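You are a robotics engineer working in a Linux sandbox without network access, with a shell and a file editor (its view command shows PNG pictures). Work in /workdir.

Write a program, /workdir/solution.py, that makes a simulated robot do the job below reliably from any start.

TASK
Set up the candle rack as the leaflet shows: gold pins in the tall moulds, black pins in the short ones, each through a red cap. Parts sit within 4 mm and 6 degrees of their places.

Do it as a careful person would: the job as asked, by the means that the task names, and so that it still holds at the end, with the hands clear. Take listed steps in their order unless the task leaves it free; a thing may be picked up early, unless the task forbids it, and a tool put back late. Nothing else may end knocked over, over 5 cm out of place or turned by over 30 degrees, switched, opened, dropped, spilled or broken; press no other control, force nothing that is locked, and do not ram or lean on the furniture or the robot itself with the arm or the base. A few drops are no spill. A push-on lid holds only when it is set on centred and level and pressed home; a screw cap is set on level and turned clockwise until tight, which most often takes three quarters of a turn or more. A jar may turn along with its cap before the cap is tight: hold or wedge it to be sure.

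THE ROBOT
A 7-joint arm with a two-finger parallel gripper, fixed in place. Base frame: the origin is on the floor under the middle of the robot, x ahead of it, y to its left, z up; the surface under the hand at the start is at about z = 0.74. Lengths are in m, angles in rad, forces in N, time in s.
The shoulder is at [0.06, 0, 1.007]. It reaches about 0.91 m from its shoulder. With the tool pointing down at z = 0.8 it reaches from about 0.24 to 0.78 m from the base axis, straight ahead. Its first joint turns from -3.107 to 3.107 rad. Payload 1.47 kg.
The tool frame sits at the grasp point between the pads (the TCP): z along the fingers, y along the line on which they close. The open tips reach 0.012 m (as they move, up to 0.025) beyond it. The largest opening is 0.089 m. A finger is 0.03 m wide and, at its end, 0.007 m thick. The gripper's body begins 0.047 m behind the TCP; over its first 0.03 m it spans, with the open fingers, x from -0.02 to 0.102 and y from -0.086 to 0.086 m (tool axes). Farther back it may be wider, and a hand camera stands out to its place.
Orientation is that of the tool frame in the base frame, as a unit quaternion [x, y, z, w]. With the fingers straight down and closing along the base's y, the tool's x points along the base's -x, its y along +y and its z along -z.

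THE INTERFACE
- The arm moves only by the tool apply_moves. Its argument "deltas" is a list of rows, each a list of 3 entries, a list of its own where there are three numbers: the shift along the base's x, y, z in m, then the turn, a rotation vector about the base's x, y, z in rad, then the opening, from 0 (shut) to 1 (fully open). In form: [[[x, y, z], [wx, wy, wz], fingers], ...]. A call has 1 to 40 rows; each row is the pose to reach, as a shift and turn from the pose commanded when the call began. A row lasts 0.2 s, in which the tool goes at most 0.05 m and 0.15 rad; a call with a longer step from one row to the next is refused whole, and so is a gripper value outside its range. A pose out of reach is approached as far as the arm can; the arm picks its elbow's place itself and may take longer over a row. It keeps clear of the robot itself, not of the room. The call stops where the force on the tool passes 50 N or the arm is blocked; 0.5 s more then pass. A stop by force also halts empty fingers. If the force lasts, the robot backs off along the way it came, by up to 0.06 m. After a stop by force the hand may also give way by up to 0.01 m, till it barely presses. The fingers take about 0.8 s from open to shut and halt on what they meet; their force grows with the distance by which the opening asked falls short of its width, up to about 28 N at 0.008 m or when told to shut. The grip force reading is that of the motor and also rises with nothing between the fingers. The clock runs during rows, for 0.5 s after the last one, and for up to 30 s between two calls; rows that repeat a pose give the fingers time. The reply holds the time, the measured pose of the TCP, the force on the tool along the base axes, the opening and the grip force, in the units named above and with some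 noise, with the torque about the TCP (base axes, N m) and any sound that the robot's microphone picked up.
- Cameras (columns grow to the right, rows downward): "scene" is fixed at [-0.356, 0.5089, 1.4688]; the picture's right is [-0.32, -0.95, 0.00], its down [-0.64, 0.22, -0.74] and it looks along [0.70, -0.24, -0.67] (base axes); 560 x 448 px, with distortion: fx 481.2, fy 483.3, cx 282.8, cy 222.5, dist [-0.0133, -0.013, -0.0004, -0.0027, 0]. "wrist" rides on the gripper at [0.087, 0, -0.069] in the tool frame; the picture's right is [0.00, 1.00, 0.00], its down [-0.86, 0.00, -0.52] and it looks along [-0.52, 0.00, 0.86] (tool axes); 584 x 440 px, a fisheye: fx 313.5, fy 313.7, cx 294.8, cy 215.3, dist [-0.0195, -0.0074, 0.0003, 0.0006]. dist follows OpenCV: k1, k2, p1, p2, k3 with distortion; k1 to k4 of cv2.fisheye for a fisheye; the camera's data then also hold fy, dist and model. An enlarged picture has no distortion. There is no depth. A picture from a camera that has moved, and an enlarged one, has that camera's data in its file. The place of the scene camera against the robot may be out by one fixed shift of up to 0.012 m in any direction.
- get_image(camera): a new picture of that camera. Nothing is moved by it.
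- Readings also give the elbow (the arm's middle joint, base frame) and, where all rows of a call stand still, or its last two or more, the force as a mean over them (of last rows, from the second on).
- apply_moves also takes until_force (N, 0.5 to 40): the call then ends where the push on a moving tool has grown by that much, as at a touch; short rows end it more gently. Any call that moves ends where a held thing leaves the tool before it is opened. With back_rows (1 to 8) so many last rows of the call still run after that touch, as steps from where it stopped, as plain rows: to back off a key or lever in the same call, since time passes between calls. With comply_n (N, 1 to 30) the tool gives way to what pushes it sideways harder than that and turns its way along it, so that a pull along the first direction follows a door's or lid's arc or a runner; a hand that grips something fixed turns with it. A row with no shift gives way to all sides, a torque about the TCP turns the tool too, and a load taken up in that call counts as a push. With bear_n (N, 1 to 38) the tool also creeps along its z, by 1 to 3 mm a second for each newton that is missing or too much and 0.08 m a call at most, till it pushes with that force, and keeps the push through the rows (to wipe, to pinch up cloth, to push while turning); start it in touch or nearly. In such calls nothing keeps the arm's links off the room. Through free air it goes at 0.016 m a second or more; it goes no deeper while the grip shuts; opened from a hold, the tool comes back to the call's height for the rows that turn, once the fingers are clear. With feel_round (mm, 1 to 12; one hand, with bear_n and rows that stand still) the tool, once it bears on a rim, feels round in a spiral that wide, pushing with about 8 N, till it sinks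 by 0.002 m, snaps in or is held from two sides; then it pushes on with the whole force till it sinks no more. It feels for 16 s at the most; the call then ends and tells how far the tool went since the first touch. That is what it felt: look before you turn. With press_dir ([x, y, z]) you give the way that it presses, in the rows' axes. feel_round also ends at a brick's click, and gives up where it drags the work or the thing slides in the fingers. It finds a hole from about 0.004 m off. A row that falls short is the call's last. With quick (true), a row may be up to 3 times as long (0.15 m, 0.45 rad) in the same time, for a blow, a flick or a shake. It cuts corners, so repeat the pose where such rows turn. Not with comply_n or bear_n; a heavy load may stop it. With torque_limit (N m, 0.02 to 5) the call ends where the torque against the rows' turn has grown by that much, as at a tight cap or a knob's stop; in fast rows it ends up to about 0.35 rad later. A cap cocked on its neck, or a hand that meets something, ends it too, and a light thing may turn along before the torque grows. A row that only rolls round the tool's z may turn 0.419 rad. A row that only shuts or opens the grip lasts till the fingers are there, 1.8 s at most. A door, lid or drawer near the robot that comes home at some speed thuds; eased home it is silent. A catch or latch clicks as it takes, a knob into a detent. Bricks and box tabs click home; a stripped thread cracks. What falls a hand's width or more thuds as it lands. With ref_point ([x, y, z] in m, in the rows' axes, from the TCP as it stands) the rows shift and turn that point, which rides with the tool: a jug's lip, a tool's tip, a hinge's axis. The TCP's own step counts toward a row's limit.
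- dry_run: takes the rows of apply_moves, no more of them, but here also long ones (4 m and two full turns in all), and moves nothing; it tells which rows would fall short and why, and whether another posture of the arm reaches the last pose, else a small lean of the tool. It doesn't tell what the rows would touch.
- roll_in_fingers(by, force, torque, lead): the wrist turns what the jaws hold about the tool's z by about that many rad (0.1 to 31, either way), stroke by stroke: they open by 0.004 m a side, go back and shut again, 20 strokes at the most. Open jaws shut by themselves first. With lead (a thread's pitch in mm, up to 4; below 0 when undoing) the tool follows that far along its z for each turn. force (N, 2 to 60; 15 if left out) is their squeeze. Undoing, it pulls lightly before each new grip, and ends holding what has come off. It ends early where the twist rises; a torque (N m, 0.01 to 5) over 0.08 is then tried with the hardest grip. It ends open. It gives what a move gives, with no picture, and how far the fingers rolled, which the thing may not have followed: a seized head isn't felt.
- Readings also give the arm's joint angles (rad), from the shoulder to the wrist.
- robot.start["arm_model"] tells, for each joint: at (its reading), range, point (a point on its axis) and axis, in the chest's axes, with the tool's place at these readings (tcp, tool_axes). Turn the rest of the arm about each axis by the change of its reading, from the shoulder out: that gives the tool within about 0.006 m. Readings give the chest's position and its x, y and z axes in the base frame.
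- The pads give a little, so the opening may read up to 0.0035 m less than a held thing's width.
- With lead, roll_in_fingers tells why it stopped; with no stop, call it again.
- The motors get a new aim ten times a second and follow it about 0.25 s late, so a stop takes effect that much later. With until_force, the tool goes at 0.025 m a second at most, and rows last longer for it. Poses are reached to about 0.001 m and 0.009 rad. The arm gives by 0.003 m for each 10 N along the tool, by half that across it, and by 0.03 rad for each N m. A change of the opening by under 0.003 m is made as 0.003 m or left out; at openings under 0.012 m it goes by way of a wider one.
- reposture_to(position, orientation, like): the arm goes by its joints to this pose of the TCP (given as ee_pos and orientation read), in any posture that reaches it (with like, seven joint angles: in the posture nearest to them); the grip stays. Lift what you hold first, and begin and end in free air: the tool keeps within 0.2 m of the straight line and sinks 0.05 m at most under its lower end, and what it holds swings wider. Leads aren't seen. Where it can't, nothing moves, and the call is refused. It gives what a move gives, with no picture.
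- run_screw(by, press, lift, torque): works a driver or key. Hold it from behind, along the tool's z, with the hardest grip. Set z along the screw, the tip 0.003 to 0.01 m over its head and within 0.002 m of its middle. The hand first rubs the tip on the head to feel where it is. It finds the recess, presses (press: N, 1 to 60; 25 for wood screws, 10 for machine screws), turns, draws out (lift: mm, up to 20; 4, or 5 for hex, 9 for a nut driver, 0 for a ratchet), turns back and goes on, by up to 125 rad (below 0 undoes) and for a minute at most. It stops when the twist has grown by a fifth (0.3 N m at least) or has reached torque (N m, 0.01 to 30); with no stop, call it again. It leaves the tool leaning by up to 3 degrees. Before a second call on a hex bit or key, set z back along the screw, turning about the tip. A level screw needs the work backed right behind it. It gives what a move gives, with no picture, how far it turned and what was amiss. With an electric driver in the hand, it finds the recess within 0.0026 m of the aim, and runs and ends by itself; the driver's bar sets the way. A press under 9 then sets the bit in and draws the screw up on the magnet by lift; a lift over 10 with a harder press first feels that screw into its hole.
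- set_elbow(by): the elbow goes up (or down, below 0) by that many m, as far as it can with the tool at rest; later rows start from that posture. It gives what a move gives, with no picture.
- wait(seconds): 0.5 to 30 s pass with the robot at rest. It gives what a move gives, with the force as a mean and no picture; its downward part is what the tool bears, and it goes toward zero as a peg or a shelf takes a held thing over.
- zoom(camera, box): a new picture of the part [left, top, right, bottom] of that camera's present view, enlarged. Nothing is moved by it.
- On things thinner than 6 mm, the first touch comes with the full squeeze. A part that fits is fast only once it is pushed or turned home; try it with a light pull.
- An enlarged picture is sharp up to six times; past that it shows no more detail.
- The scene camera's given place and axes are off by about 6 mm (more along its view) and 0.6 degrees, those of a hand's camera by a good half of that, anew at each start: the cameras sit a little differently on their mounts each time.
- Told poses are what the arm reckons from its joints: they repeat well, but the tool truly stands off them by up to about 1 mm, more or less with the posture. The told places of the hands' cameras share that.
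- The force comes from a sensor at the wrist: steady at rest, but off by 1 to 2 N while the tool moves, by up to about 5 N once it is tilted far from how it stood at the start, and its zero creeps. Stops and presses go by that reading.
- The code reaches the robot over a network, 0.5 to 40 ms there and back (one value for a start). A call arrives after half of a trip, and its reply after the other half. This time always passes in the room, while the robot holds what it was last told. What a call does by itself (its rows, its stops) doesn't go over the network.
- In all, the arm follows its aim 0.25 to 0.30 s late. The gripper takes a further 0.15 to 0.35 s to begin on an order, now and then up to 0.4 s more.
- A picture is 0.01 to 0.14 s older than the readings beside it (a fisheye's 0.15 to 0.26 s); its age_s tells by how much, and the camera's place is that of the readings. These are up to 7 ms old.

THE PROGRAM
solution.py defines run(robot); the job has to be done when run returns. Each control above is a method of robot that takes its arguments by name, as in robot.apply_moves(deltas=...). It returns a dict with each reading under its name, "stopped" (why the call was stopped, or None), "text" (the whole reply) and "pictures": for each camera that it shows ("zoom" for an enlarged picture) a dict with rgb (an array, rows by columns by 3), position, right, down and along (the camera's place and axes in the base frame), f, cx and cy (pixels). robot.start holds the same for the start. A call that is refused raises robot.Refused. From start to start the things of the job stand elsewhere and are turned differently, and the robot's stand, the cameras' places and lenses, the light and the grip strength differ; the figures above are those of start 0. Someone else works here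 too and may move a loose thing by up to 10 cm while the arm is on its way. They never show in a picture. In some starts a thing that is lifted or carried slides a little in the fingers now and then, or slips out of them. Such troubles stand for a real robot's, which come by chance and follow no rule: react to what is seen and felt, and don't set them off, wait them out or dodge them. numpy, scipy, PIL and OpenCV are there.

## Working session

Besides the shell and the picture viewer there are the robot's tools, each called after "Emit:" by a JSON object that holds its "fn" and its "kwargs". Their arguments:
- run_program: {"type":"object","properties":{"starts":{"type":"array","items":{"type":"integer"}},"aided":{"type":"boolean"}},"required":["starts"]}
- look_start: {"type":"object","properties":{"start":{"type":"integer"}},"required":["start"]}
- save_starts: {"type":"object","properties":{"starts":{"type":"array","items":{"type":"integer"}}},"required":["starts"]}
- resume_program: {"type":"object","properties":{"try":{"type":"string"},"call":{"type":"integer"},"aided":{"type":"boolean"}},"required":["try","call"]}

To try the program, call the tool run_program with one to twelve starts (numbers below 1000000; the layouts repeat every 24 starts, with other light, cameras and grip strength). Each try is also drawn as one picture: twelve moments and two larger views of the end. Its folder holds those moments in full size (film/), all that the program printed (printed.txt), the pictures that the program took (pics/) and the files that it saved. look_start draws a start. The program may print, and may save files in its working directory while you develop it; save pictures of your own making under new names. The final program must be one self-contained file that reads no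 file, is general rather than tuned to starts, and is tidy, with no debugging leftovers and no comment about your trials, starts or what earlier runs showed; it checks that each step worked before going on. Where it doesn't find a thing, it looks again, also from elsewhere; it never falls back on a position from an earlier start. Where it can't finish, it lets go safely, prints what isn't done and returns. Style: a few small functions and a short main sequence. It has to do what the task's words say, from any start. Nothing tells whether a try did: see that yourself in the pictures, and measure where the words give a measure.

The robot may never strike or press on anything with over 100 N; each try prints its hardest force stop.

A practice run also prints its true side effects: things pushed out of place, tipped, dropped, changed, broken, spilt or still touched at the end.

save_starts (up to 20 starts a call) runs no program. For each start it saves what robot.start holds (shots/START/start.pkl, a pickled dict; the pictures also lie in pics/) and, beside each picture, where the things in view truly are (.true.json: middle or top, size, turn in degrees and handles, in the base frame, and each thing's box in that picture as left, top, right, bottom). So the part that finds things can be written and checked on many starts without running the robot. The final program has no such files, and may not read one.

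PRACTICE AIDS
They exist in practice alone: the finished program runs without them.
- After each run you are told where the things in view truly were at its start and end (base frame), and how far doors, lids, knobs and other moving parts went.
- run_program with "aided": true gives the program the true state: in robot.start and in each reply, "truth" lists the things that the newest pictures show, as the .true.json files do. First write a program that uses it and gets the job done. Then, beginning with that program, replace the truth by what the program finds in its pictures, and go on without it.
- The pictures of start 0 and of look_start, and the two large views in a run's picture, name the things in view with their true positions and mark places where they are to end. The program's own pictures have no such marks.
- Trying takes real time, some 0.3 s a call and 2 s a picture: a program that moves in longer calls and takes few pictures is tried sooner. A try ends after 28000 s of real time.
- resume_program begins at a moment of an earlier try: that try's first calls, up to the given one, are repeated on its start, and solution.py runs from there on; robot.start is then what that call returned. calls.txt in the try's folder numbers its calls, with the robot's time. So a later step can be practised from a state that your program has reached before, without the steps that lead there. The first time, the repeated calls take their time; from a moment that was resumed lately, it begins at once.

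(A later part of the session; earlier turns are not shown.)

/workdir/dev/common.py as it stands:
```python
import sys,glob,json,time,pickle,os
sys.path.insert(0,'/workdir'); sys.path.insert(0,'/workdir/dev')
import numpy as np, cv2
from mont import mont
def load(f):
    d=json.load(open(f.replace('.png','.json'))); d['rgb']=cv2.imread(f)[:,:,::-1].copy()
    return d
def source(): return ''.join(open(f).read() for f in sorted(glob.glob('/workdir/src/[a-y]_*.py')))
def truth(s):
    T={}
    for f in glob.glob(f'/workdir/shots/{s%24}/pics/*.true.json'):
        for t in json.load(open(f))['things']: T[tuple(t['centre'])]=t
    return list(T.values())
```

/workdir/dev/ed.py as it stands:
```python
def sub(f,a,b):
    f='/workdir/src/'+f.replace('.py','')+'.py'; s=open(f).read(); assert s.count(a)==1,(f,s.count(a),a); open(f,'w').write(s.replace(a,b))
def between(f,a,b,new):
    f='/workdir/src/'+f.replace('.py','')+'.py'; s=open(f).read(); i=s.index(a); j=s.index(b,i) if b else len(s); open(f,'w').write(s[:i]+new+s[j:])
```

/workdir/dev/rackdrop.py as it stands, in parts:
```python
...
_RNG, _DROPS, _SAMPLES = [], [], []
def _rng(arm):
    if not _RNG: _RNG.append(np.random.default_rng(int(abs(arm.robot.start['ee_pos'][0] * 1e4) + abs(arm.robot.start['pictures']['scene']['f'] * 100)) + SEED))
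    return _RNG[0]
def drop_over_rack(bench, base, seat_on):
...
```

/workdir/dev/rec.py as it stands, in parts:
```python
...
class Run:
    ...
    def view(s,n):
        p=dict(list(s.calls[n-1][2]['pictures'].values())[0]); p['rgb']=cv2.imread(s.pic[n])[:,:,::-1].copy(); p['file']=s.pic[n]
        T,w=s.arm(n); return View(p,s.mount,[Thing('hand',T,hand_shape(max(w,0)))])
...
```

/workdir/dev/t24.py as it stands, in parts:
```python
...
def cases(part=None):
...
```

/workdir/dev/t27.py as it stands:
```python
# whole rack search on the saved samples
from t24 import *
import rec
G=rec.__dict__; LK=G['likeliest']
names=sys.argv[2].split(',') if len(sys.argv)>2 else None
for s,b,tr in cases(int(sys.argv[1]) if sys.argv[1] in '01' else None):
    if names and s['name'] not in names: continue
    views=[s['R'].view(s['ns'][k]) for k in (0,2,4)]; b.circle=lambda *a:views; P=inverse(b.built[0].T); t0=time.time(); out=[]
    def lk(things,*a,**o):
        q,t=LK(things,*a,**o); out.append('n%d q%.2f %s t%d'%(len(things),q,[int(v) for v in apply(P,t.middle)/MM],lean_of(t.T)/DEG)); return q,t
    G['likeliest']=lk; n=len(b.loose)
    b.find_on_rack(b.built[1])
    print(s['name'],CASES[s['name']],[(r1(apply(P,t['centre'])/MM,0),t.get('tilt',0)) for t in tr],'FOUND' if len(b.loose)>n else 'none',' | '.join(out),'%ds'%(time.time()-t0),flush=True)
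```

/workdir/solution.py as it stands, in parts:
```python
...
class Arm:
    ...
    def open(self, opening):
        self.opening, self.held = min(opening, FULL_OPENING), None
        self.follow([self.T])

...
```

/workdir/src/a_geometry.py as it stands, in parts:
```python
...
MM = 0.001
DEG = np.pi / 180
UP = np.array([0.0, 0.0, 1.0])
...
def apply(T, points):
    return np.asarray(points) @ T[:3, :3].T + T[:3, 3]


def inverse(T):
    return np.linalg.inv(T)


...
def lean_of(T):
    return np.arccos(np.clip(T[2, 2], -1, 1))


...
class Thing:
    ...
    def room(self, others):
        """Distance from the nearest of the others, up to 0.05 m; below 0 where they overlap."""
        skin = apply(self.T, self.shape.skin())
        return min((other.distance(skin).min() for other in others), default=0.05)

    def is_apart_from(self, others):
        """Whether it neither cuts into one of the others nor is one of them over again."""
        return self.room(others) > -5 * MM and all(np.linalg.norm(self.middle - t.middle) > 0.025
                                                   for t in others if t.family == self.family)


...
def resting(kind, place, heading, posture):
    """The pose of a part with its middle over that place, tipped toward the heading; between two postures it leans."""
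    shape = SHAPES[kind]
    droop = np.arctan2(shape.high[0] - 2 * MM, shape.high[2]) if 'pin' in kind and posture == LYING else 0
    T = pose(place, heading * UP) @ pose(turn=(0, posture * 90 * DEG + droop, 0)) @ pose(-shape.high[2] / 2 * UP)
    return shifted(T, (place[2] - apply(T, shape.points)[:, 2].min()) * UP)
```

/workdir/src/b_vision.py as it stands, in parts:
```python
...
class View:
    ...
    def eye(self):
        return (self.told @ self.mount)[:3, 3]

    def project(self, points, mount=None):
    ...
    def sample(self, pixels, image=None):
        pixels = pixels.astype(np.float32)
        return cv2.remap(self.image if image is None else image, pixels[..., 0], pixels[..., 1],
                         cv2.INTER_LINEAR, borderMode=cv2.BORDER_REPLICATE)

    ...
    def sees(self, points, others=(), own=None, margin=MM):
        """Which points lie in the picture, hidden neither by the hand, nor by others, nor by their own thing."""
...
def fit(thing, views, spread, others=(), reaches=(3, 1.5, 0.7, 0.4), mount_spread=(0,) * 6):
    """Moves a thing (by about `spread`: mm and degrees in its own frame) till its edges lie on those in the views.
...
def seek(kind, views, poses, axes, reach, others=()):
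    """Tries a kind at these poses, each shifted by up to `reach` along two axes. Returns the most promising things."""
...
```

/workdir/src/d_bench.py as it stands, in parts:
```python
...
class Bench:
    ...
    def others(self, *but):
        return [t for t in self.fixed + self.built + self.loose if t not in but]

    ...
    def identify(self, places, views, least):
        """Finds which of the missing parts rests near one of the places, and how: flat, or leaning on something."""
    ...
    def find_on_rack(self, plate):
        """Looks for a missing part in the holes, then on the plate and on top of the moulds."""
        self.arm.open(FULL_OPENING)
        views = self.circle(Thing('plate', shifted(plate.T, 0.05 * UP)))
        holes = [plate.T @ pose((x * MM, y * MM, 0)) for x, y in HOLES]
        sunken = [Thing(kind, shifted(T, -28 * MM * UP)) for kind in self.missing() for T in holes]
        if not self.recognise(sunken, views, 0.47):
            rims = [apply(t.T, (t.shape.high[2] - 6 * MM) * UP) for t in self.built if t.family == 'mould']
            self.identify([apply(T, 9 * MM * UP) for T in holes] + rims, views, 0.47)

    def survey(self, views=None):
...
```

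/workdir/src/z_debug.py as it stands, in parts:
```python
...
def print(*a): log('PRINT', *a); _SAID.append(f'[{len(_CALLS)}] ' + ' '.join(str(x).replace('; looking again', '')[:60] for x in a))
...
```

```bash
cd /workdir/dev; cat > t28.py <<'E'
from t24 import *
import rec
def col(t,views,others):
    skin=apply(t.T,t.shape.points); px=[]
    skin=apply(t.T,t.shape.points-1.5*MM*t.shape.normals)
    for v in views:
        s=v.sees(skin,others)
        if s.any(): px.append(v.sample(v.project(skin[s])[None])[0])
    return np.median(np.concatenate(px),0) if px else np.zeros(3)
for s,b,tr in cases():
    if s['name'] not in ('12/366','12/409','18/303'): continue
    views=[s['R'].view(s['ns'][k]) for k in (0,2,4)]; P=inverse(b.built[0].T); others=b.others(); c=np.array(tr[0]['centre'])
    headings=np.arange(0,360,10)*DEG; leaning=list(itertools.product(headings,np.arange(10,130,10)/90))
    rims=[apply(t.T,(t.shape.high[2]-6*MM)*UP) for t in b.built if t.family=='mould']; place=min(rims,key=lambda p:np.linalg.norm(p-c))
    for dz in (0,-6,-12):
        t0=time.time(); gs=seek('cap',views,[resting('cap',place+dz*MM*UP,*r) for r in leaning],np.eye(3)[:2],.045,others); out=[]
        for g in gs:
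            m=fit(g,views,(3,3,3,3,3,0),others,reaches=(6,4,3,1.5,1,.7)); cc=col(g,views,others)
            out.append('d%d t%d q%.2f m%d %s'%(np.linalg.norm(g.middle-c)/MM,lean_of(g.T)/DEG,m.sum()/(len(m)+10),(m-.4).sum(),'RED' if cc[0]>1.7*cc[1] else ''))
        print(s['name'],dz,out,'%ds'%(time.time()-t0),flush=True)
E
OMP_NUM_THREADS=1 python3 t28.py
```

```text
12/366 0 ['d7 t12 q0.28 m-54 ', 'd6 t10 q0.29 m-49 RED', 'd7 t8 q0.29 m-51 RED', 'd7 t11 q0.28 m-58 ', 'd5 t14 q0.30 m-46 RED', 'd7 t10 q0.29 m-49 ', 'd7 t8 q0.27 m-60 RED', 'd7 t7 q0.27 m-63 RED'] 16s
12/366 -6 ['d1 t24 q0.81 m219 RED', 'd1 t24 q0.80 m211 RED', 'd1 t24 q0.81 m207 RED', 'd1 t24 q0.81 m202 RED', 'd1 t24 q0.80 m219 RED', 'd1 t24 q0.80 m205 RED', 'd1 t24 q0.80 m217 RED', 'd1 t24 q0.81 m205 RED'] 16s
12/366 -12 ['d1 t24 q0.83 m215 RED', 'd1 t24 q0.82 m213 RED', 'd1 t24 q0.83 m211 RED', 'd2 t28 q0.46 m33 RED', 'd1 t24 q0.81 m207 RED', 'd2 t27 q0.50 m51 RED', 'd2 t20 q0.51 m54 RED', 'd3 t20 q0.49 m45 RED'] 16s
12/409 0 ['d50 t123 q0.31 m-39 ', 'd52 t53 q0.43 m18 ', 'd53 t53 q0.43 m16 ', 'd7 t50 q0.26 m-68 RED', 'd51 t126 q0.35 m-21 ', 'd7 t50 q0.30 m-47 RED', 'd52 t124 q0.30 m-44 ', 'd7 t48 q0.25 m-72 RED'] 16s
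12/409 -6 ['d55 t53 q0.41 m9 ', 'd53 t53 q0.40 m5 ', 'd53 t124 q0.31 m-38 ', 'd53 t126 q0.32 m-38 ', 'd54 t53 q0.34 m-27 ', 'd53 t47 q0.24 m-73 '] 15s
12/409 -12 ['d55 t126 q0.32 m-40 ', 'd57 t53 q0.41 m6 ', 'd55 t55 q0.32 m-28 ', 'd56 t123 q0.31 m-37 ', 'd56 t124 q0.30 m-43 ', 'd55 t53 q0.35 m-22 ', 'd60 t54 q0.34 m-20 ', 'd61 t126 q0.33 m-34 '] 16s
18/303 0 ['d1 t5 q0.32 m-37 RED', 'd2 t12 q0.37 m-13 RED', 'd2 t10 q0.36 m-16 RED', 'd1 t9 q0.37 m-13 RED', 'd2 t10 q0.36 m-15 RED', 'd1 t7 q0.31 m-42 RED', 'd0 t6 q0.27 m-68 RED', 'd0 t7 q0.26 m-71 RED'] 16s
18/303 -6 ['d1 t25 q0.84 m234 RED', 'd1 t24 q0.82 m230 RED', 'd1 t24 q0.83 m232 RED', 'd1 t24 q0.83 m229 RED', 'd1 t18 q0.35 m-23 RED', 'd1 t24 q0.83 m232 RED', 'd1 t24 q0.83 m233 RED', 'd1 t24 q0.84 m240 RED'] 16s
18/303 -12 ['d1 t24 q0.86 m238 RED', 'd1 t24 q0.86 m240 RED', 'd1 t24 q0.86 m240 RED', 'd1 t24 q0.86 m237 RED', 'd1 t26 q0.48 m45 RED', 'd1 t25 q0.84 m232 RED', 'd1 t25 q0.84 m234 RED', 'd1 t25 q0.78 m207 RED'] 16s
```

```bash
cd /workdir/dev; python3 - <<'E'
from ed import *
sub('d_bench','''            rims = [apply(t.T, (t.shape.high[2] - 6 * MM) * UP) for t in self.built if t.family == 'mould']
            self.identify([apply(T, 9 * MM * UP) for T in holes] + rims, views, 0.47)
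''','''            rims = [apply(t.T, (t.shape.high[2] - depth * MM) * UP)
                    for t in self.built if t.family == 'mould' for depth in (3, 14)]
            self.identify([apply(T, 9 * MM * UP) for T in holes] + rims, views, 0.55)
''')
sub('a_geometry','''        return self.room(others) > -5 * MM and all(np.linalg.norm(self.middle - t.middle) > 0.025
                                                   for t in others if t.family == self.family)
''','''        gaps = [np.linalg.norm(self.middle - t.middle) for t in others if t.family == self.family]
        return self.room(others) > -5 * MM and min(gaps, default=1) > min(0.025, 0.9 * self.shape.high[2])
''')
E
export OMP_NUM_THREADS=1; (python3 t27.py 2 12/366,18/303 > /tmp/a0.txt 2>&1 &  python3 t27.py 2 12/409,15/309 > /tmp/a1.txt 2>&1; wait); cat /tmp/a0.txt /tmp/a1.txt
```

```text
Still running in the background as job /tmp/bash_jobs.1000/081eb93e06e5 (pid 8997).
```

```bash
cd /workdir; cat dev/stress.py; cat src/z_debug.py; ls dev/t2[0-3].py; head -30 dev/t20.py; ls runs | tail -80 | tr '\n' ' '
```

```text
# practice only: drop some parts on purpose, to exercise the recovery
_P = {'plate': .2, 'tall mould': .35, 'short mould': .35, 'gold pin': .45, 'black pin': .45, 'cap': .12}
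_RNG, _DROPS = [], []
_insert = insert
def insert(bench, base, seat_on):
    arm, part = bench.arm, bench.arm.held
    if not _RNG: _RNG.append(np.random.default_rng(int(abs(arm.robot.start['ee_pos'][0] * 1e4) + abs(arm.robot.start['pictures']['scene']['f'] * 100)) + SEED))
    rng = _RNG[0]
    if rng.random() < _P[part.kind] and len(_DROPS) < 7 and _DROPS[-1:] != [len(bench.built)]:
        _DROPS.append(len(bench.built))
        tilt = rng.uniform(-1, 1) * {'plate': 4, 'cap': 60, 'gold pin': 25, 'black pin': 25}.get(part.kind, 14) * DEG
        h = rng.uniform(0.07, 0.14) + 0.06 * (part.kind == 'cap')
        up = within_reach(shifted(arm.T, h * UP)); arm.follow(sweep(arm.T, up, 0.02))
        arm.follow(sweep(arm.T, within_reach(arm.T @ pose(turn=(0, tilt, 0)))))
        log('DROP', part.kind, _at(part), 'tilt', round(tilt / DEG)); arm.open(arm.width + 0.03)
        if SEATCHECK:
            arm.rise(0.05); p = Thing(part.kind, base.T @ seat_on); log('ABSENT', is_seated(bench, p, bench.circle(p), 0.5)); arm.travel(hand_pose(around(bearing(arm.T[:3, 3]), 0.3, 1.1)), bench.others(), 1.0)
        raise Trouble(f'dropped {part.kind}')
    _insert(bench, base, seat_on)
    if SEATCHECK and rng.random() < 0.15: raise Trouble('pretend doubt')


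# ================================================================ DEVELOPMENT ONLY
import pickle as _pickle, sys as _sys, time as _time, traceback as _tb
_LOG, _CALLS, _DRAW, _STATES, _SAID = [], [], [], {}, []
_print = print
def _r(a, n=1): return np.round(np.asarray(a, float), n).tolist()
def log(*a): _LOG.append(f'[{len(_CALLS)}] ' + ' '.join(str(x) for x in a))
def print(*a): log('PRINT', *a); _SAID.append(f'[{len(_CALLS)}] ' + ' '.join(str(x).replace('; looking again', '')[:60] for x in a))
class _Rec:
    def __init__(s, robot): s._r = robot; s.start = robot.start; s.Refused = robot.Refused; s._j = robot.start['joint angles']
    def __getattr__(s, name):
        def call(**kw):
            rep = getattr(s._r, name)(**kw)
            lean = dict(rep)
            if 'pictures' in rep: lean['pictures'] = {c: {k: v for k, v in p.items() if k != 'rgb'} for c, p in rep['pictures'].items()}
            _CALLS.append((name, kw, lean))
            if rep.get('stopped') and 'as was asked' not in rep['stopped']: log('STOP', rep['stopped'], rep.get('ee_pos'))
            if name in ('set_elbow', 'reposture_to'): log(' ' + name, _r(s._j, 2), '->', _r(rep['joint angles'], 2))
            s._j = rep.get('joint angles', s._j)
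            return rep
        return call
def _d(T0, T): D = inverse(T0) @ T; return 'd %s %s' % (_r(D[:3, 3] / MM), _r(cv2.Rodrigues(D[:3, :3])[0].ravel() / DEG))
def _at(t): return 'at %s' % _r(t.middle / MM) + (' axis %s' % _r(t.T[:3, 2], 2) if t.T[2, 2] < .99 else '')
_fit, _ALL = fit, []
def fit(thing, views, spread, others=(), **kw):
    T0 = thing.T.copy(); m = _fit(thing, views, spread, others, **kw)
    who = _sys._getframe(1).f_code.co_name
    if who == '<genexpr>': _ALL.append((thing, m, T0))
    elif who != 'spot_parts':
        log(' fit', who, thing.kind, 'q%.2f' % m.mean(), _d(T0, thing.T), _at(thing))
        if _DRAW: _DRAW[0](len(_CALLS), who, thing, views, others, m.mean())
    return m
_likeliest = likeliest
def likeliest(things, views, spread, others=(), **kw):
    _ALL.clear(); q, f = _likeliest(things, views, spread, others, **kw); who = _sys._getframe(1).f_code.co_name
    mine = [a for a in _ALL if a[0] is f][0]; merit = lambda a: (a[1] - .4).sum()
    rivals = [a for a in _ALL if a[0].kind != f.kind or a[0].T[:3, 2] @ f.T[:3, 2] < .9]
    rival = max(rivals, key=merit) if rivals else None
    log(' fit', 'L_' + who, f.kind, 'q%.2f' % q, 'm%d' % merit(mine), _d(mine[2], f.T), _at(f), ('rival %s m%d' % (rival[0].kind, merit(rival))) if rival else '')
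    if _DRAW: _DRAW[0](len(_CALLS), 'L_' + who, f, views, others, q)
    return q, f
_cal = Bench.calibrate
def _cl(self):
    r = _cal(self)
    if not _DRAW: np.save('mount.npy', self.arm.mount)
    return r
Bench.calibrate = _cl
_sv = Bench.survey
def _survey(self, views=None):
    log('SURVEY'); _sv(self, views); log(' surveyed; missing', self.missing(), [(t.kind, posture_of(t.T)) for t in self.loose if posture_of(t.T)])
Bench.survey = _survey
_strays = strays
def strays(*a): r = _strays(*a); log(' strays', [_r(p[:2] / MM, 0) for p in r]); return r
_lower = Arm.lower
def _lw(self, depth, force):
    T0 = self.T.copy(); hit = _lower(self, depth, force); c = _CALLS[-1][2]
    pt = self.grip[:3, 3] if self.held else np.zeros(3)
    log(' lower', _r(depth / MM), 'hit' if hit else 'free', 'moved', _r((apply(self.T, pt) - apply(T0, pt)) / MM), 'F', c['force'], 'w', c['width'])
    return hit
Arm.lower = _lw
_bring = Arm.bring
def _br(self, goal, point=(0, 0, 0), **kw):
    n = len(_CALLS); _bring(self, goal, point, **kw)
    log(' bring', len(_CALLS) - n, 'calls err', _r((apply(goal, point) - apply(self.T, point)) / MM, 2), _r(cv2.Rodrigues(goal[:3, :3] @ self.T[:3, :3].T)[0].ravel() / DEG))
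Arm.bring = _br
_pick = pick
def _hand(T): return 'twist %d lean %d' % (twist_of(T) / DEG, np.arcsin(np.clip(-T[2, 0], -1, 1)) / -DEG)
def pick(bench, part, seat=None):
    log('PICK', part.kind, _at(part), 'r', _r(radius_of(part.middle), 3))
    _STATES[len(_CALLS)] = dict(table=bench.table, sector=bench.sector, mat=bench.mat, part=bench.loose.index(part), seat=seat, **{k: [(t.kind, t.T) for t in getattr(bench, k)] for k in ('fixed', 'built', 'loose')})
    r = _pick(bench, part, seat); arm = bench.arm
    log(' held', _hand(arm.T), 'w', arm.width, '' if r is None else 'to %s posture %d %s' % (_r(r[:2, 3] / MM, 0), posture_of(r), _hand(r @ inverse(arm.grip)))); return r
_make_room = make_room
def make_room(bench, part):
    log('ROOM', part.kind, _at(part), 'r', _r(radius_of(part.middle), 3))
    _STATES[len(_CALLS)] = dict(table=bench.table, sector=bench.sector, mat=bench.mat, part=bench.loose.index(part), seat=None, **{k: [(t.kind, t.T) for t in getattr(bench, k)] for k in ('fixed', 'built', 'loose')})
    return _make_room(bench, part)
_spot_parts = spot_parts
def spot_parts(views, table, known, **kw):
    r = _spot_parts(views, table, known, **kw)
    log(' spot', len(views), ' '.join('%s(%d,%d)' % (p.kind[0] + p.kind[-1], *(p.T[:2, 3] / MM)) for p in r)); return r
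_run = run
def run(robot):
    t = _time.time()
    try: _run(_Rec(robot))
    except Exception: log(_tb.format_exc()); _print(_tb.format_exc()[-700:])
    _print(len(_SAID), 'said; last', _SAID[-1:], 'calls', len(_CALLS), 'real', round(_time.time() - t))
    if not _DRAW:
        open('log.txt', 'w').write('\n'.join(_LOG) + '\n')
        st = dict(robot.start); st['pictures'] = {c: {k: v for k, v in p.items() if k != 'rgb'} for c, p in st['pictures'].items()}
        _pickle.dump((st, _CALLS), open('calls.pkl', 'wb')); _pickle.dump(_STATES, open('states.pkl', 'wb'))
dev/t20.py
dev/t21.py
dev/t22.py
dev/t23.py
from rec import *
rows=[]
for d in sorted(glob.glob('/workdir/runs/0[12]*/calls.pkl')):
    st,calls=pickle.load(open(d,'rb'))
    for i,(n,kw,r) in enumerate(calls):
        if 'joint angles' in r and n not in('zoom','get_image'):
            T=pose(r['ee_pos']); T[:3,:3]=Rotation.from_quat(r['orientation']).as_matrix()
            f=forearm(T); bend=np.arccos(unit(f[0]-f[-1])@T[:3,2])
            rows.append((d.split('/')[3],i+1,r['joint angles'],bend,r['stopped'],twist_of(T)/DEG, T[2,3]))
print([ (j['range']) for j in st['arm_model']['joints']] if 'joints' in st['arm_model'] else st['arm_model'])
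rows.sort(key=lambda r:-abs(r[2][5]))
seen=set()
for r in rows[:150]:
    key=(r[0],r[1]//15)
    if key in seen: continue
    seen.add(key); print(r[0],r[1],r1(r[2],2),'bend %.2f tw %d z %.2f'%(r[3],r[5],r[6]),(r[4] or '')[:60])
print('blocked:')
for r in rows:
    if r[4] and 'blocked' in r[4]: print(r[0],r[1],r1(r[2],2),r[4][:80])
017_start31 017_start4 017_start6 017_start9 018_start24 018_start25 018_start26 018_start27 018_start28 018_start29 018_start30 018_start32 018_start33 018_start34 018_start35 018_start55 019_start25 020_start48 020_start49 020_start50 020_start51 020_start53 020_start54 020_start57 020_start58 021_start58 022_start51 023_start54 024_start54 025_start54 026_start72 026_start73 026_start74 026_start75 026_start76 026_start77 026_start78 026_start79 026_start80 026_start81 026_start82 026_start83 027_start100 027_start101 027_start102 027_start103 027_start104 027_start105 027_start106 027_start107 027_start96 027_start97 027_start98 027_start99 028_start12 028_start13 028_start14 028_start15 028_start16 028_start17 028_start18 028_start19 028_start20 028_start21 028_start22 028_start23 029_start19 029_start22 030_start12 030_start13 030_start14 030_start15 030_start16 030_start17 030_start18 030_start19 030_start20 030_start21 030_start22 030_start23 
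```

```bash
cd /workdir; cat > dev/rackstress.py <<'E'
_P = {'plate': 0, 'tall mould': .3, 'short mould': .3, 'gold pin': .4, 'black pin': .4, 'cap': .25}
_insert = insert
def insert(bench, base, seat_on):
    rng = _rng(bench.arm)
    if rng.random() < _P[bench.arm.held.kind] and len(_DROPS) < 3 and _DROPS[-1:] != [len(bench.built)] and len(bench.built) >= rng.integers(0, 16):
        _DROPS.append(len(bench.built)); drop_over_rack(bench, base, seat_on)
    _insert(bench, base, seat_on)
E
./mk.sh; (echo "SEED = 1"; cat dev/rackdrop.py dev/rackstress.py) >> solution.py; python3 -c "import ast;ast.parse(open('solution.py').read())"; cat mk.sh sum.sh lg.sh
```

```text
1386 solution.py
#!/bin/sh
cd /workdir; if [ "$1" = final ]; then cat src/[a-y]_*.py > solution.py; else cat src/[a-z]_*.py > solution.py; fi; python3 -c "import ast;ast.parse(open('/workdir/solution.py').read())"; wc -l solution.py
#!/bin/sh
for d in /workdir/runs/$1_start*; do r=$(basename $d); echo "== $r"; /workdir/lg.sh $r 0 9999 120 | grep -E 'PRINT|ROOM|DROP|Traceback|surveyed.*(\(|missing \[.[a-z])' | grep -v 'PRINT dropped'; done
#!/bin/sh
# lg.sh run first last
awk -v a=${2:-0} -v b=${3:-99999} -F'[][]' '/^\[/{n=$2} n>=a&&n<=b' /workdir/runs/$1/log.txt | grep -v ' spot ' | sed 's/, /,/g; s/  */ /g' | cut -c1-${4:-130}
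```

```bash
cat /tmp/a0.txt /tmp/a1.txt
```

```text
12/366 cap [([-85.0, -36.0, 99.0], 25)] FOUND n6 q0.23 [0, -37, 32] t0 | n144 q0.42 [0, -35, 88] t0 | n261 q0.82 [-86, -35, 98] t24 379s
18/303 cap [([-65.0, 28.0, 137.0], 25)] FOUND n6 q0.00 [74, -37, 32] t0 | n144 q0.45 [3, -67, 121] t89 | n288 q0.84 [-64, 28, 136] t24 377s
12/409 cap [([-10.0, 30.0, 144.0], 25)] FOUND n6 q0.36 [73, -36, 32] t0 | n144 q0.43 [32, -63, 91] t92 | n269 q0.81 [-10, 30, 143] t25 377s
15/309 cap [] none n6 q0.30 [0, -37, 32] t0 | n144 q0.45 [-87, 27, 91] t89 | n264 q0.45 [73, -36, 64] t177 365s
```

Emit:
{"fn": "run_program", "kwargs": {"starts": [12,13,14,16,17,18,20,21], "aided": true}}

```text
start 12: the program ran to its end; ended at 2901 s after 963 calls; force stops 0; side effects: none; picture: runs/031_start12/film.png
truly, at the start (base frame, m): candle rack middle [0.516, 0.332, 0.775], turned -45.0 degrees; hole plate middle [0.399, 0.203, 0.758], turned -49.0 degrees; tall candle mould middle [0.217, 0.31, 0.795], turned 152.0 degrees; long wick pin middle [0.936, 0.06, 0.805], turned 121.0 degrees; centring cap middle [0.447, 0.568, 0.746], turned -167.0 degrees; tall candle mould middle [0.359, 0.5, 0.795], turned 116.0 degrees; long wick pin middle [0.669, -0.104, 0.805], turned 97.0 degrees; centring cap middle [0.303, 0.391, 0.746], turned 45.0 degrees; tall candle mould middle [0.121, 0.4, 0.795], turned 127.0 degrees; long wick pin middle [0.822, 0.017, 0.805], turned -175.0 degrees; centring cap middle [0.133, 0.562, 0.746], turned -32.0 degrees; short candle mould middle [0.301, 0.545, 0.776], turned 70.0 degrees; short wick pin middle [0.703, 0.238, 0.786], turned -38.0 degrees; centring cap middle [0.607, 0.121, 0.746], turned 163.0 degrees; short candle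 mould middle [0.261, 0.456, 0.776], turned 55.0 degrees; short wick pin middle [0.603, -0.047, 0.786], turned 147.0 degrees
truly, at the end (base frame, m): candle rack middle [0.516, 0.332, 0.775], turned -45.0 degrees; hole plate middle [0.515, 0.332, 0.799], turned -45.0 degrees; tall candle mould middle [0.489, 0.411, 0.82], turned 137.0 degrees; long wick pin middle [0.596, 0.305, 0.834], turned 150.0 degrees; centring cap middle [0.541, 0.252, 0.834], turned 133.0 degrees; tall candle mould middle [0.595, 0.306, 0.82], turned 56.0 degrees; long wick pin middle [0.49, 0.411, 0.834], turned 154.0 degrees; centring cap middle [0.489, 0.411, 0.872], turned 0.0 degrees; tall candle mould middle [0.542, 0.359, 0.82], turned 51.0 degrees; long wick pin middle [0.542, 0.36, 0.834], turned -144.0 degrees; centring cap middle [0.438, 0.36, 0.834], turned -107.0 degrees; short candle mould middle [0.488, 0.306, 0.801], turned 37.0 degrees; short wick pin middle [0.487, 0.306, 0.815], turned -61.0 degrees; centring cap middle [0.595, 0.306, 0.872], turned 133.0 degrees; short candle mould middle [0.437, 0.359, 0.801], turned 40.0 degrees; short wick pin middle [0.437, 0.36, 0.815], turned -168.0 degrees
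4 said; last ['[815] the cap is not where it was'] calls 963 real 3604

start 13: the program ran to its end; ended at 1837 s after 658 calls; force stops 0; side effects: none; picture: runs/031_start13/film.png
truly, at the start (base frame, m): candle rack middle [0.651, 0.282, 0.775], turned -46.0 degrees; hole plate middle [0.5, 0.153, 0.758], turned -48.0 degrees; tall candle mould middle [0.392, 0.419, 0.795], turned -90.0 degrees; long wick pin middle [0.899, -0.051, 0.805], turned 20.0 degrees; centring cap middle [0.333, 0.298, 0.746], turned 34.0 degrees; tall candle mould middle [0.296, 0.401, 0.795], turned 61.0 degrees; long wick pin middle [0.751, 0.067, 0.805], turned 127.0 degrees; centring cap middle [0.272, 0.229, 0.746], turned 25.0 degrees; tall candle mould middle [0.556, 0.441, 0.795], turned 8.0 degrees; long wick pin middle [0.634, 0.042, 0.805], turned -58.0 degrees; centring cap middle [0.355, 0.533, 0.746], turned 13.0 degrees; short candle mould middle [0.141, 0.407, 0.776], turned 119.0 degrees; short wick pin middle [0.785, -0.12, 0.786], turned -100.0 degrees; centring cap middle [0.597, -0.106, 0.746], turned 103.0 degrees; short candle mould middle [0.237, 0.348, 0.776], turned 97.0 degrees; short wick pin middle [0.834, 0.205, 0.786], turned 166.0 degrees
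truly, at the end (base frame, m): candle rack middle [0.651, 0.282, 0.775], turned -46.0 degrees; hole plate middle [0.652, 0.282, 0.799], turned -46.0 degrees; tall candle mould middle [0.679, 0.308, 0.82], turned -136.0 degrees; long wick pin middle [0.731, 0.255, 0.834], turned 33.0 degrees; centring cap middle [0.678, 0.308, 0.872], turned -27.0 degrees; tall candle mould middle [0.627, 0.361, 0.82], turned 30.0 degrees; long wick pin middle [0.679, 0.307, 0.834], turned 156.0 degrees; centring cap middle [0.627, 0.361, 0.872], turned -21.0 degrees; tall candle mould middle [0.73, 0.254, 0.82], turned -23.0 degrees; long wick pin middle [0.628, 0.361, 0.834], turned -30.0 degrees; centring cap middle [0.573, 0.31, 0.834], turned -34.0 degrees; short candle mould middle [0.624, 0.257, 0.801], turned 74.0 degrees; short wick pin middle [0.624, 0.257, 0.815], turned -49.0 degrees; centring cap middle [0.73, 0.255, 0.872], turned 102.0 degrees; short candle mould middle [0.573, 0.31, 0.801], turned 65.0 degrees; short wick pin middle [0.677, 0.204, 0.815], turned 164.0 degrees
3 said; last ['[599] dropped cap'] calls 658 real 1767

start 14: the program ran to its end; ended at 4931 s after 1640 calls; force stops 0; side effects: none; picture: runs/031_start14/film.png
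truly, at the start (base frame, m): candle rack middle [0.544, 0.252, 0.775], turned -50.0 degrees; hole plate middle [0.416, 0.108, 0.758], turned -42.0 degrees; tall candle mould middle [0.231, 0.586, 0.795], turned 45.0 degrees; long wick pin middle [0.733, 0.044, 0.805], turned 14.0 degrees; centring cap middle [0.337, 0.602, 0.746], turned -40.0 degrees; tall candle mould middle [0.279, 0.235, 0.795], turned 55.0 degrees; long wick pin middle [0.709, 0.156, 0.805], turned -17.0 degrees; centring cap middle [0.499, 0.47, 0.746], turned 55.0 degrees; tall candle mould middle [0.162, 0.35, 0.795], turned 107.0 degrees; long wick pin middle [0.671, 0.019, 0.805], turned 136.0 degrees; centring cap middle [0.133, 0.433, 0.746], turned -120.0 degrees; short candle mould middle [0.21, 0.465, 0.776], turned 142.0 degrees; short wick pin middle [0.636, -0.054, 0.786], turned -65.0 degrees; centring cap middle [0.758, -0.148, 0.746], turned 147.0 degrees; short candle mould middle [0.597, 0.383, 0.776], turned 77.0 degrees; short wick pin middle [0.804, -0.09, 0.786], turned 88.0 degrees
truly, at the end (base frame, m): candle rack middle [0.544, 0.252, 0.775], turned -50.0 degrees; hole plate middle [0.545, 0.252, 0.799], turned -50.0 degrees; tall candle mould middle [0.621, 0.218, 0.82], turned -36.0 degrees; long wick pin middle [0.622, 0.219, 0.834], turned 39.0 degrees; centring cap middle [0.468, 0.286, 0.834], turned -91.0 degrees; tall candle mould middle [0.527, 0.332, 0.82], turned 50.0 degrees; long wick pin middle [0.575, 0.275, 0.834], turned -7.0 degrees; centring cap middle [0.621, 0.219, 0.872], turned -10.0 degrees; tall candle mould middle [0.574, 0.275, 0.82], turned 27.0 degrees; long wick pin middle [0.527, 0.332, 0.834], turned -153.0 degrees; centring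 cap middle [0.527, 0.332, 0.872], turned 160.0 degrees; short candle mould middle [0.469, 0.286, 0.801], turned 106.0 degrees; short wick pin middle [0.518, 0.228, 0.815], turned -41.0 degrees; centring cap middle [0.59, 0.215, 0.83], turned -106.0 degrees; short candle mould middle [0.564, 0.171, 0.801], turned 71.0 degrees; short wick pin middle [0.564, 0.172, 0.815], turned 112.0 degrees
14 said; last ['[1638] Not in place: 1 x cap'] calls 1640 real 4955

start 16: the program ran to its end; ended at 1550 s after 564 calls; force stops 0; side effects: none; picture: runs/031_start16/film.png
truly, at the start (base frame, m): candle rack middle [0.548, 0.072, 0.775], turned 70.0 degrees; hole plate middle [0.321, 0.143, 0.758], turned -97.0 degrees; tall candle mould middle [0.476, 0.532, 0.795], turned 99.0 degrees; long wick pin middle [0.531, -0.169, 0.805], turned -155.0 degrees; centring cap middle [0.292, 0.458, 0.746], turned -120.0 degrees; tall candle mould middle [0.519, 0.333, 0.795], turned -147.0 degrees; long wick pin middle [0.602, -0.122, 0.805], turned -75.0 degrees; centring cap middle [0.596, 0.346, 0.746], turned 89.0 degrees; tall candle mould middle [0.416, 0.323, 0.795], turned 22.0 degrees; long wick pin middle [0.654, -0.216, 0.805], turned 21.0 degrees; centring cap middle [0.6, 0.453, 0.746], turned 46.0 degrees; short candle mould middle [0.366, 0.506, 0.776], turned 177.0 degrees; short wick pin middle [0.269, -0.208, 0.786], turned -88.0 degrees; centring cap middle [0.323, -0.069, 0.746], turned 172.0 degrees; short candle mould middle [0.342, 0.351, 0.776], turned 3.0 degrees; short wick pin middle [0.426, -0.239, 0.786], turned -143.0 degrees
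truly, at the end (base frame, m): candle rack middle [0.548, 0.072, 0.775], turned 70.0 degrees; hole plate middle [0.549, 0.072, 0.799], turned -110.0 degrees; tall candle mould middle [0.559, -0.01, 0.82], turned 80.0 degrees; long wick pin middle [0.584, 0.059, 0.834], turned -126.0 degrees; centring cap middle [0.583, 0.06, 0.872], turned -140.0 degrees; tall candle mould middle [0.584, 0.06, 0.82], turned -152.0 degrees; long wick pin middle [0.61, 0.129, 0.834], turned -46.0 degrees; centring cap middle [0.539, 0.155, 0.834], turned 68.0 degrees; tall candle mould middle [0.61, 0.129, 0.82], turned -13.0 degrees; long wick pin middle [0.559, -0.01, 0.834], turned 30.0 degrees; centring cap middle [0.488, 0.017, 0.834], turned -64.0 degrees; short candle mould middle [0.488, 0.016, 0.801], turned 149.0 degrees; short wick pin middle [0.54, 0.155, 0.815], turned -14.0 degrees; centring cap middle [0.61, 0.129, 0.872], turned -148.0 degrees; short candle mould middle [0.54, 0.155, 0.801], turned -17.0 degrees; short wick pin middle [0.489, 0.016, 0.815], turned -118.0 degrees
3 said; last ['[381] the black pin slipped out of the fingers'] calls 564 real 2083

start 17: the program ran to its end; ended at 9945 s after 2689 calls; force stops 0; side effects: none; picture: runs/031_start17/film.png
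truly, at the start (base frame, m): candle rack middle [0.557, 0.121, 0.775], turned -88.0 degrees; hole plate middle [0.372, 0.164, 0.758], turned -91.0 degrees; tall candle mould middle [0.531, 0.388, 0.795], turned -143.0 degrees; long wick pin middle [0.678, 0.057, 0.805], turned 165.0 degrees; centring cap middle [0.515, 0.495, 0.746], turned -60.0 degrees; tall candle mould middle [0.623, 0.508, 0.795], turned -68.0 degrees; long wick pin middle [0.463, -0.268, 0.805], turned -160.0 degrees; centring cap middle [0.366, 0.442, 0.746], turned 71.0 degrees; tall candle mould middle [0.644, 0.306, 0.795], turned 30.0 degrees; long wick pin middle [0.528, -0.328, 0.805], turned 44.0 degrees; centring cap middle [0.448, 0.372, 0.746], turned -108.0 degrees; short candle mould middle [0.641, 0.412, 0.776], turned 107.0 degrees; short wick pin middle [0.691, -0.052, 0.786], turned 46.0 degrees; centring cap middle [0.474, -0.1, 0.746], turned -5.0 degrees; short candle mould middle [0.354, 0.337, 0.776], turned 16.0 degrees; short wick pin middle [0.36, -0.234, 0.786], turned -9.0 degrees
truly, at the end (base frame, m): candle rack middle [0.557, 0.121, 0.775], turned -88.0 degrees; hole plate middle [0.557, 0.121, 0.799], turned -88.0 degrees; tall candle mould middle [0.592, 0.196, 0.82], turned -170.0 degrees; long wick pin middle [0.596, 0.049, 0.834], turned 166.0 degrees; centring cap middle [0.52, 0.121, 0.834], turned -103.0 degrees; tall candle mould middle [0.596, 0.049, 0.82], turned -70.0 degrees; long wick pin middle [0.593, 0.196, 0.834], turned -113.0 degrees; centring cap middle [0.518, 0.194, 0.834], turned 43.0 degrees; tall candle mould middle [0.594, 0.122, 0.82], turned 47.0 degrees; long wick pin middle [0.594, 0.122, 0.834], turned 91.0 degrees;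 centring cap middle [0.596, 0.049, 0.872], turned -90.0 degrees; short candle mould middle [0.522, 0.046, 0.801], turned -145.0 degrees; short wick pin middle [0.52, 0.12, 0.815], turned 36.0 degrees; centring cap middle [0.593, 0.197, 0.872], turned 102.0 degrees; short candle mould middle [0.518, 0.195, 0.801], turned -12.0 degrees; short wick pin middle [0.519, 0.195, 0.815], turned 54.0 degrees
19 said; last ['[2687] Not in place: 1 x cap'] calls 2689 real 8062

start 18: the program ran to its end; ended at 1348 s after 404 calls; force stops 0; side effects: none; picture: runs/031_start18/film.png
truly, at the start (base frame, m): candle rack middle [0.61, 0.044, 0.775], turned -86.0 degrees; hole plate middle [0.382, 0.029, 0.758], turned -87.0 degrees; tall candle mould middle [0.618, 0.341, 0.795], turned 10.0 degrees; long wick pin middle [0.634, -0.292, 0.805], turned -11.0 degrees; centring cap middle [0.409, 0.347, 0.746], turned -172.0 degrees; tall candle mould middle [0.486, 0.541, 0.795], turned 118.0 degrees; long wick pin middle [0.528, -0.235, 0.805], turned 93.0 degrees; centring cap middle [0.401, 0.226, 0.746], turned -52.0 degrees; tall candle mould middle [0.501, 0.231, 0.795], turned -145.0 degrees; long wick pin middle [0.613, -0.357, 0.805], turned 78.0 degrees; centring cap middle [0.38, 0.463, 0.746], turned -140.0 degrees; short candle mould middle [0.495, 0.416, 0.776], turned 157.0 degrees; short wick pin middle [0.687, -0.226, 0.786], turned -47.0 degrees; centring cap middle [0.339, -0.211, 0.746], turned 15.0 degrees; short candle mould middle [0.666, 0.262, 0.776], turned 46.0 degrees; short wick pin middle [0.345, -0.398, 0.786], turned 169.0 degrees
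truly, at the end (base frame, m): candle rack middle [0.61, 0.044, 0.775], turned -86.0 degrees; hole plate middle [0.61, 0.043, 0.799], turned -86.0 degrees; tall candle mould middle [0.647, 0.046, 0.82], turned 30.0 degrees; long wick pin middle [0.634, -0.292, 0.805], turned -11.0 degrees; centring cap middle [0.409, 0.347, 0.746], turned -172.0 degrees; tall candle mould middle [0.74, 0.053, 0.762], turned -93.0 degrees; long wick pin middle [0.528, -0.235, 0.805], turned 93.0 degrees; centring cap middle [0.401, 0.226, 0.746], turned -52.0 degrees; tall candle mould middle [0.642, 0.12, 0.82], turned -171.0 degrees; long wick pin middle [0.613, -0.357, 0.805], turned 78.0 degrees; centring cap middle [0.38, 0.463, 0.746], turned -140.0 degrees; short candle mould middle [0.495, 0.416, 0.776], turned 157.0 degrees; short wick pin middle [0.687, -0.226, 0.786], turned -47.0 degrees; centring cap middle [0.339, -0.211, 0.746], turned 15.0 degrees; short candle mould middle [0.666, 0.262, 0.776], turned 46.0 degrees; short wick pin middle [0.345, -0.398, 0.786], turned 169.0 degrees
5 said; last ['[402] Not in place: 1 x tall mould, 3 x short mould, 3 x gold pin, 3 x black pin'] calls 404 real 2013

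start 20: the program ran to its end; ended at 1684 s after 608 calls; force stops 0; side effects: none; picture: runs/031_start20/film.png
truly, at the start (base frame, m): candle rack middle [0.559, -0.14, 0.775], turned 109.0 degrees; hole plate middle [0.339, -0.1, 0.758], turned -91.0 degrees; tall candle mould middle [0.622, 0.162, 0.795], turned 149.0 degrees; long wick pin middle [0.593, -0.323, 0.805], turned -108.0 degrees; centring cap middle [0.338, 0.118, 0.746], turned -72.0 degrees; tall candle mould middle [0.504, 0.059, 0.795], turned -124.0 degrees; long wick pin middle [0.659, -0.343, 0.805], turned -66.0 degrees; centring cap middle [0.535, 0.228, 0.746], turned -153.0 degrees; tall candle mould middle [0.665, 0.272, 0.795], turned -173.0 degrees; long wick pin middle [0.329, -0.554, 0.805], turned -165.0 degrees; centring cap middle [0.306, 0.351, 0.746], turned 160.0 degrees; short candle mould middle [0.429, 0.086, 0.776], turned -87.0 degrees; short wick pin middle [0.643, -0.414, 0.786], turned 138.0 degrees; centring cap middle [0.375, -0.3, 0.746], turned 102.0 degrees; short candle mould middle [0.429, 0.256, 0.776], turned 29.0 degrees; short wick pin middle [0.444, -0.369, 0.786], turned 21.0 degrees
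truly, at the end (base frame, m): candle rack middle [0.559, -0.14, 0.775], turned 109.0 degrees; hole plate middle [0.56, -0.141, 0.799], turned -71.0 degrees; tall candle mould middle [0.595, -0.129, 0.82], turned 108.0 degrees; long wick pin middle [0.619, -0.199, 0.834], turned 8.0 degrees; centring cap middle [0.571, -0.059, 0.872], turned -128.0 degrees; tall candle mould middle [0.57, -0.059, 0.82], turned -150.0 degrees; long wick pin middle [0.595, -0.129, 0.834], turned -50.0 degrees; centring cap middle [0.525, -0.153, 0.834], turned 150.0 degrees; tall candle mould middle [0.619, -0.199, 0.82], turned 131.0 degrees; long wick pin middle [0.571, -0.059, 0.834], turned -117.0 degrees; centring cap middle [0.596, -0.129, 0.872], turned 61.0 degrees; short candle mould middle [0.525, -0.153, 0.801], turned -113.0 degrees; short wick pin middle [0.526, -0.152, 0.815], turned 157.0 degrees; centring cap middle [0.619, -0.199, 0.872], turned 106.0 degrees; short candle mould middle [0.55, -0.223, 0.801], turned -36.0 degrees; short wick pin middle [0.502, -0.082, 0.815], turned 55.0 degrees
3 said; last ['[395] dropped black pin'] calls 608 real 1578

start 21: the program ran to its end; ended at 2907 s after 906 calls; force stops 0; side effects: none; picture: runs/031_start21/film.png
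truly, at the start (base frame, m): candle rack middle [0.515, 0.0, 0.775], turned -90.0 degrees; hole plate middle [0.318, -0.02, 0.758], turned -84.0 degrees; tall candle mould middle [0.591, 0.47, 0.795], turned -58.0 degrees; long wick pin middle [0.532, -0.298, 0.805], turned -171.0 degrees; centring cap middle [0.289, 0.373, 0.746], turned -64.0 degrees; tall candle mould middle [0.384, 0.307, 0.795], turned 164.0 degrees; long wick pin middle [0.406, -0.348, 0.805], turned -66.0 degrees; centring cap middle [0.342, 0.169, 0.746], turned 124.0 degrees; tall candle mould middle [0.573, 0.366, 0.795], turned -79.0 degrees; long wick pin middle [0.495, -0.2, 0.805], turned 81.0 degrees; centring cap middle [0.489, 0.351, 0.746], turned 164.0 degrees; short candle mould middle [0.43, 0.483, 0.776], turned -66.0 degrees; short wick pin middle [0.622, -0.438, 0.786], turned -3.0 degrees; centring cap middle [0.28, -0.388, 0.746], turned -154.0 degrees; short candle mould middle [0.636, 0.164, 0.776], turned 73.0 degrees; short wick pin middle [0.375, -0.449, 0.786], turned 22.0 degrees
truly, at the end (base frame, m): candle rack middle [0.515, 0.0, 0.775], turned -90.0 degrees; hole plate middle [0.515, 0.001, 0.799], turned -90.0 degrees; tall candle mould middle [0.553, 0.001, 0.82], turned -59.0 degrees; long wick pin middle [0.532, -0.298, 0.805], turned -171.0 degrees; centring cap middle [0.289, 0.373, 0.746], turned -64.0 degrees; tall candle mould middle [0.5, -0.49, 0.795], turned -146.0 degrees; long wick pin middle [0.406, -0.348, 0.805], turned -66.0 degrees; centring cap middle [0.342, 0.169, 0.746], turned 124.0 degrees; tall candle mould middle [0.553, 0.076, 0.82], turned -94.0 degrees; long wick pin middle [0.495, -0.2, 0.805], turned 81.0 degrees; centring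 cap middle [0.489, 0.351, 0.746], turned 164.0 degrees; short candle mould middle [0.43, 0.483, 0.776], turned -66.0 degrees; short wick pin middle [0.622, -0.438, 0.786], turned -3.0 degrees; centring cap middle [0.28, -0.388, 0.746], turned -154.0 degrees; short candle mould middle [0.636, 0.164, 0.776], turned 73.0 degrees; short wick pin middle [0.375, -0.449, 0.786], turned 22.0 degrees
6 said; last ['[904] Not in place: 1 x tall mould, 3 x short mould, 3 x gold pin, 3 x black pin'] calls 906 real 2803
```

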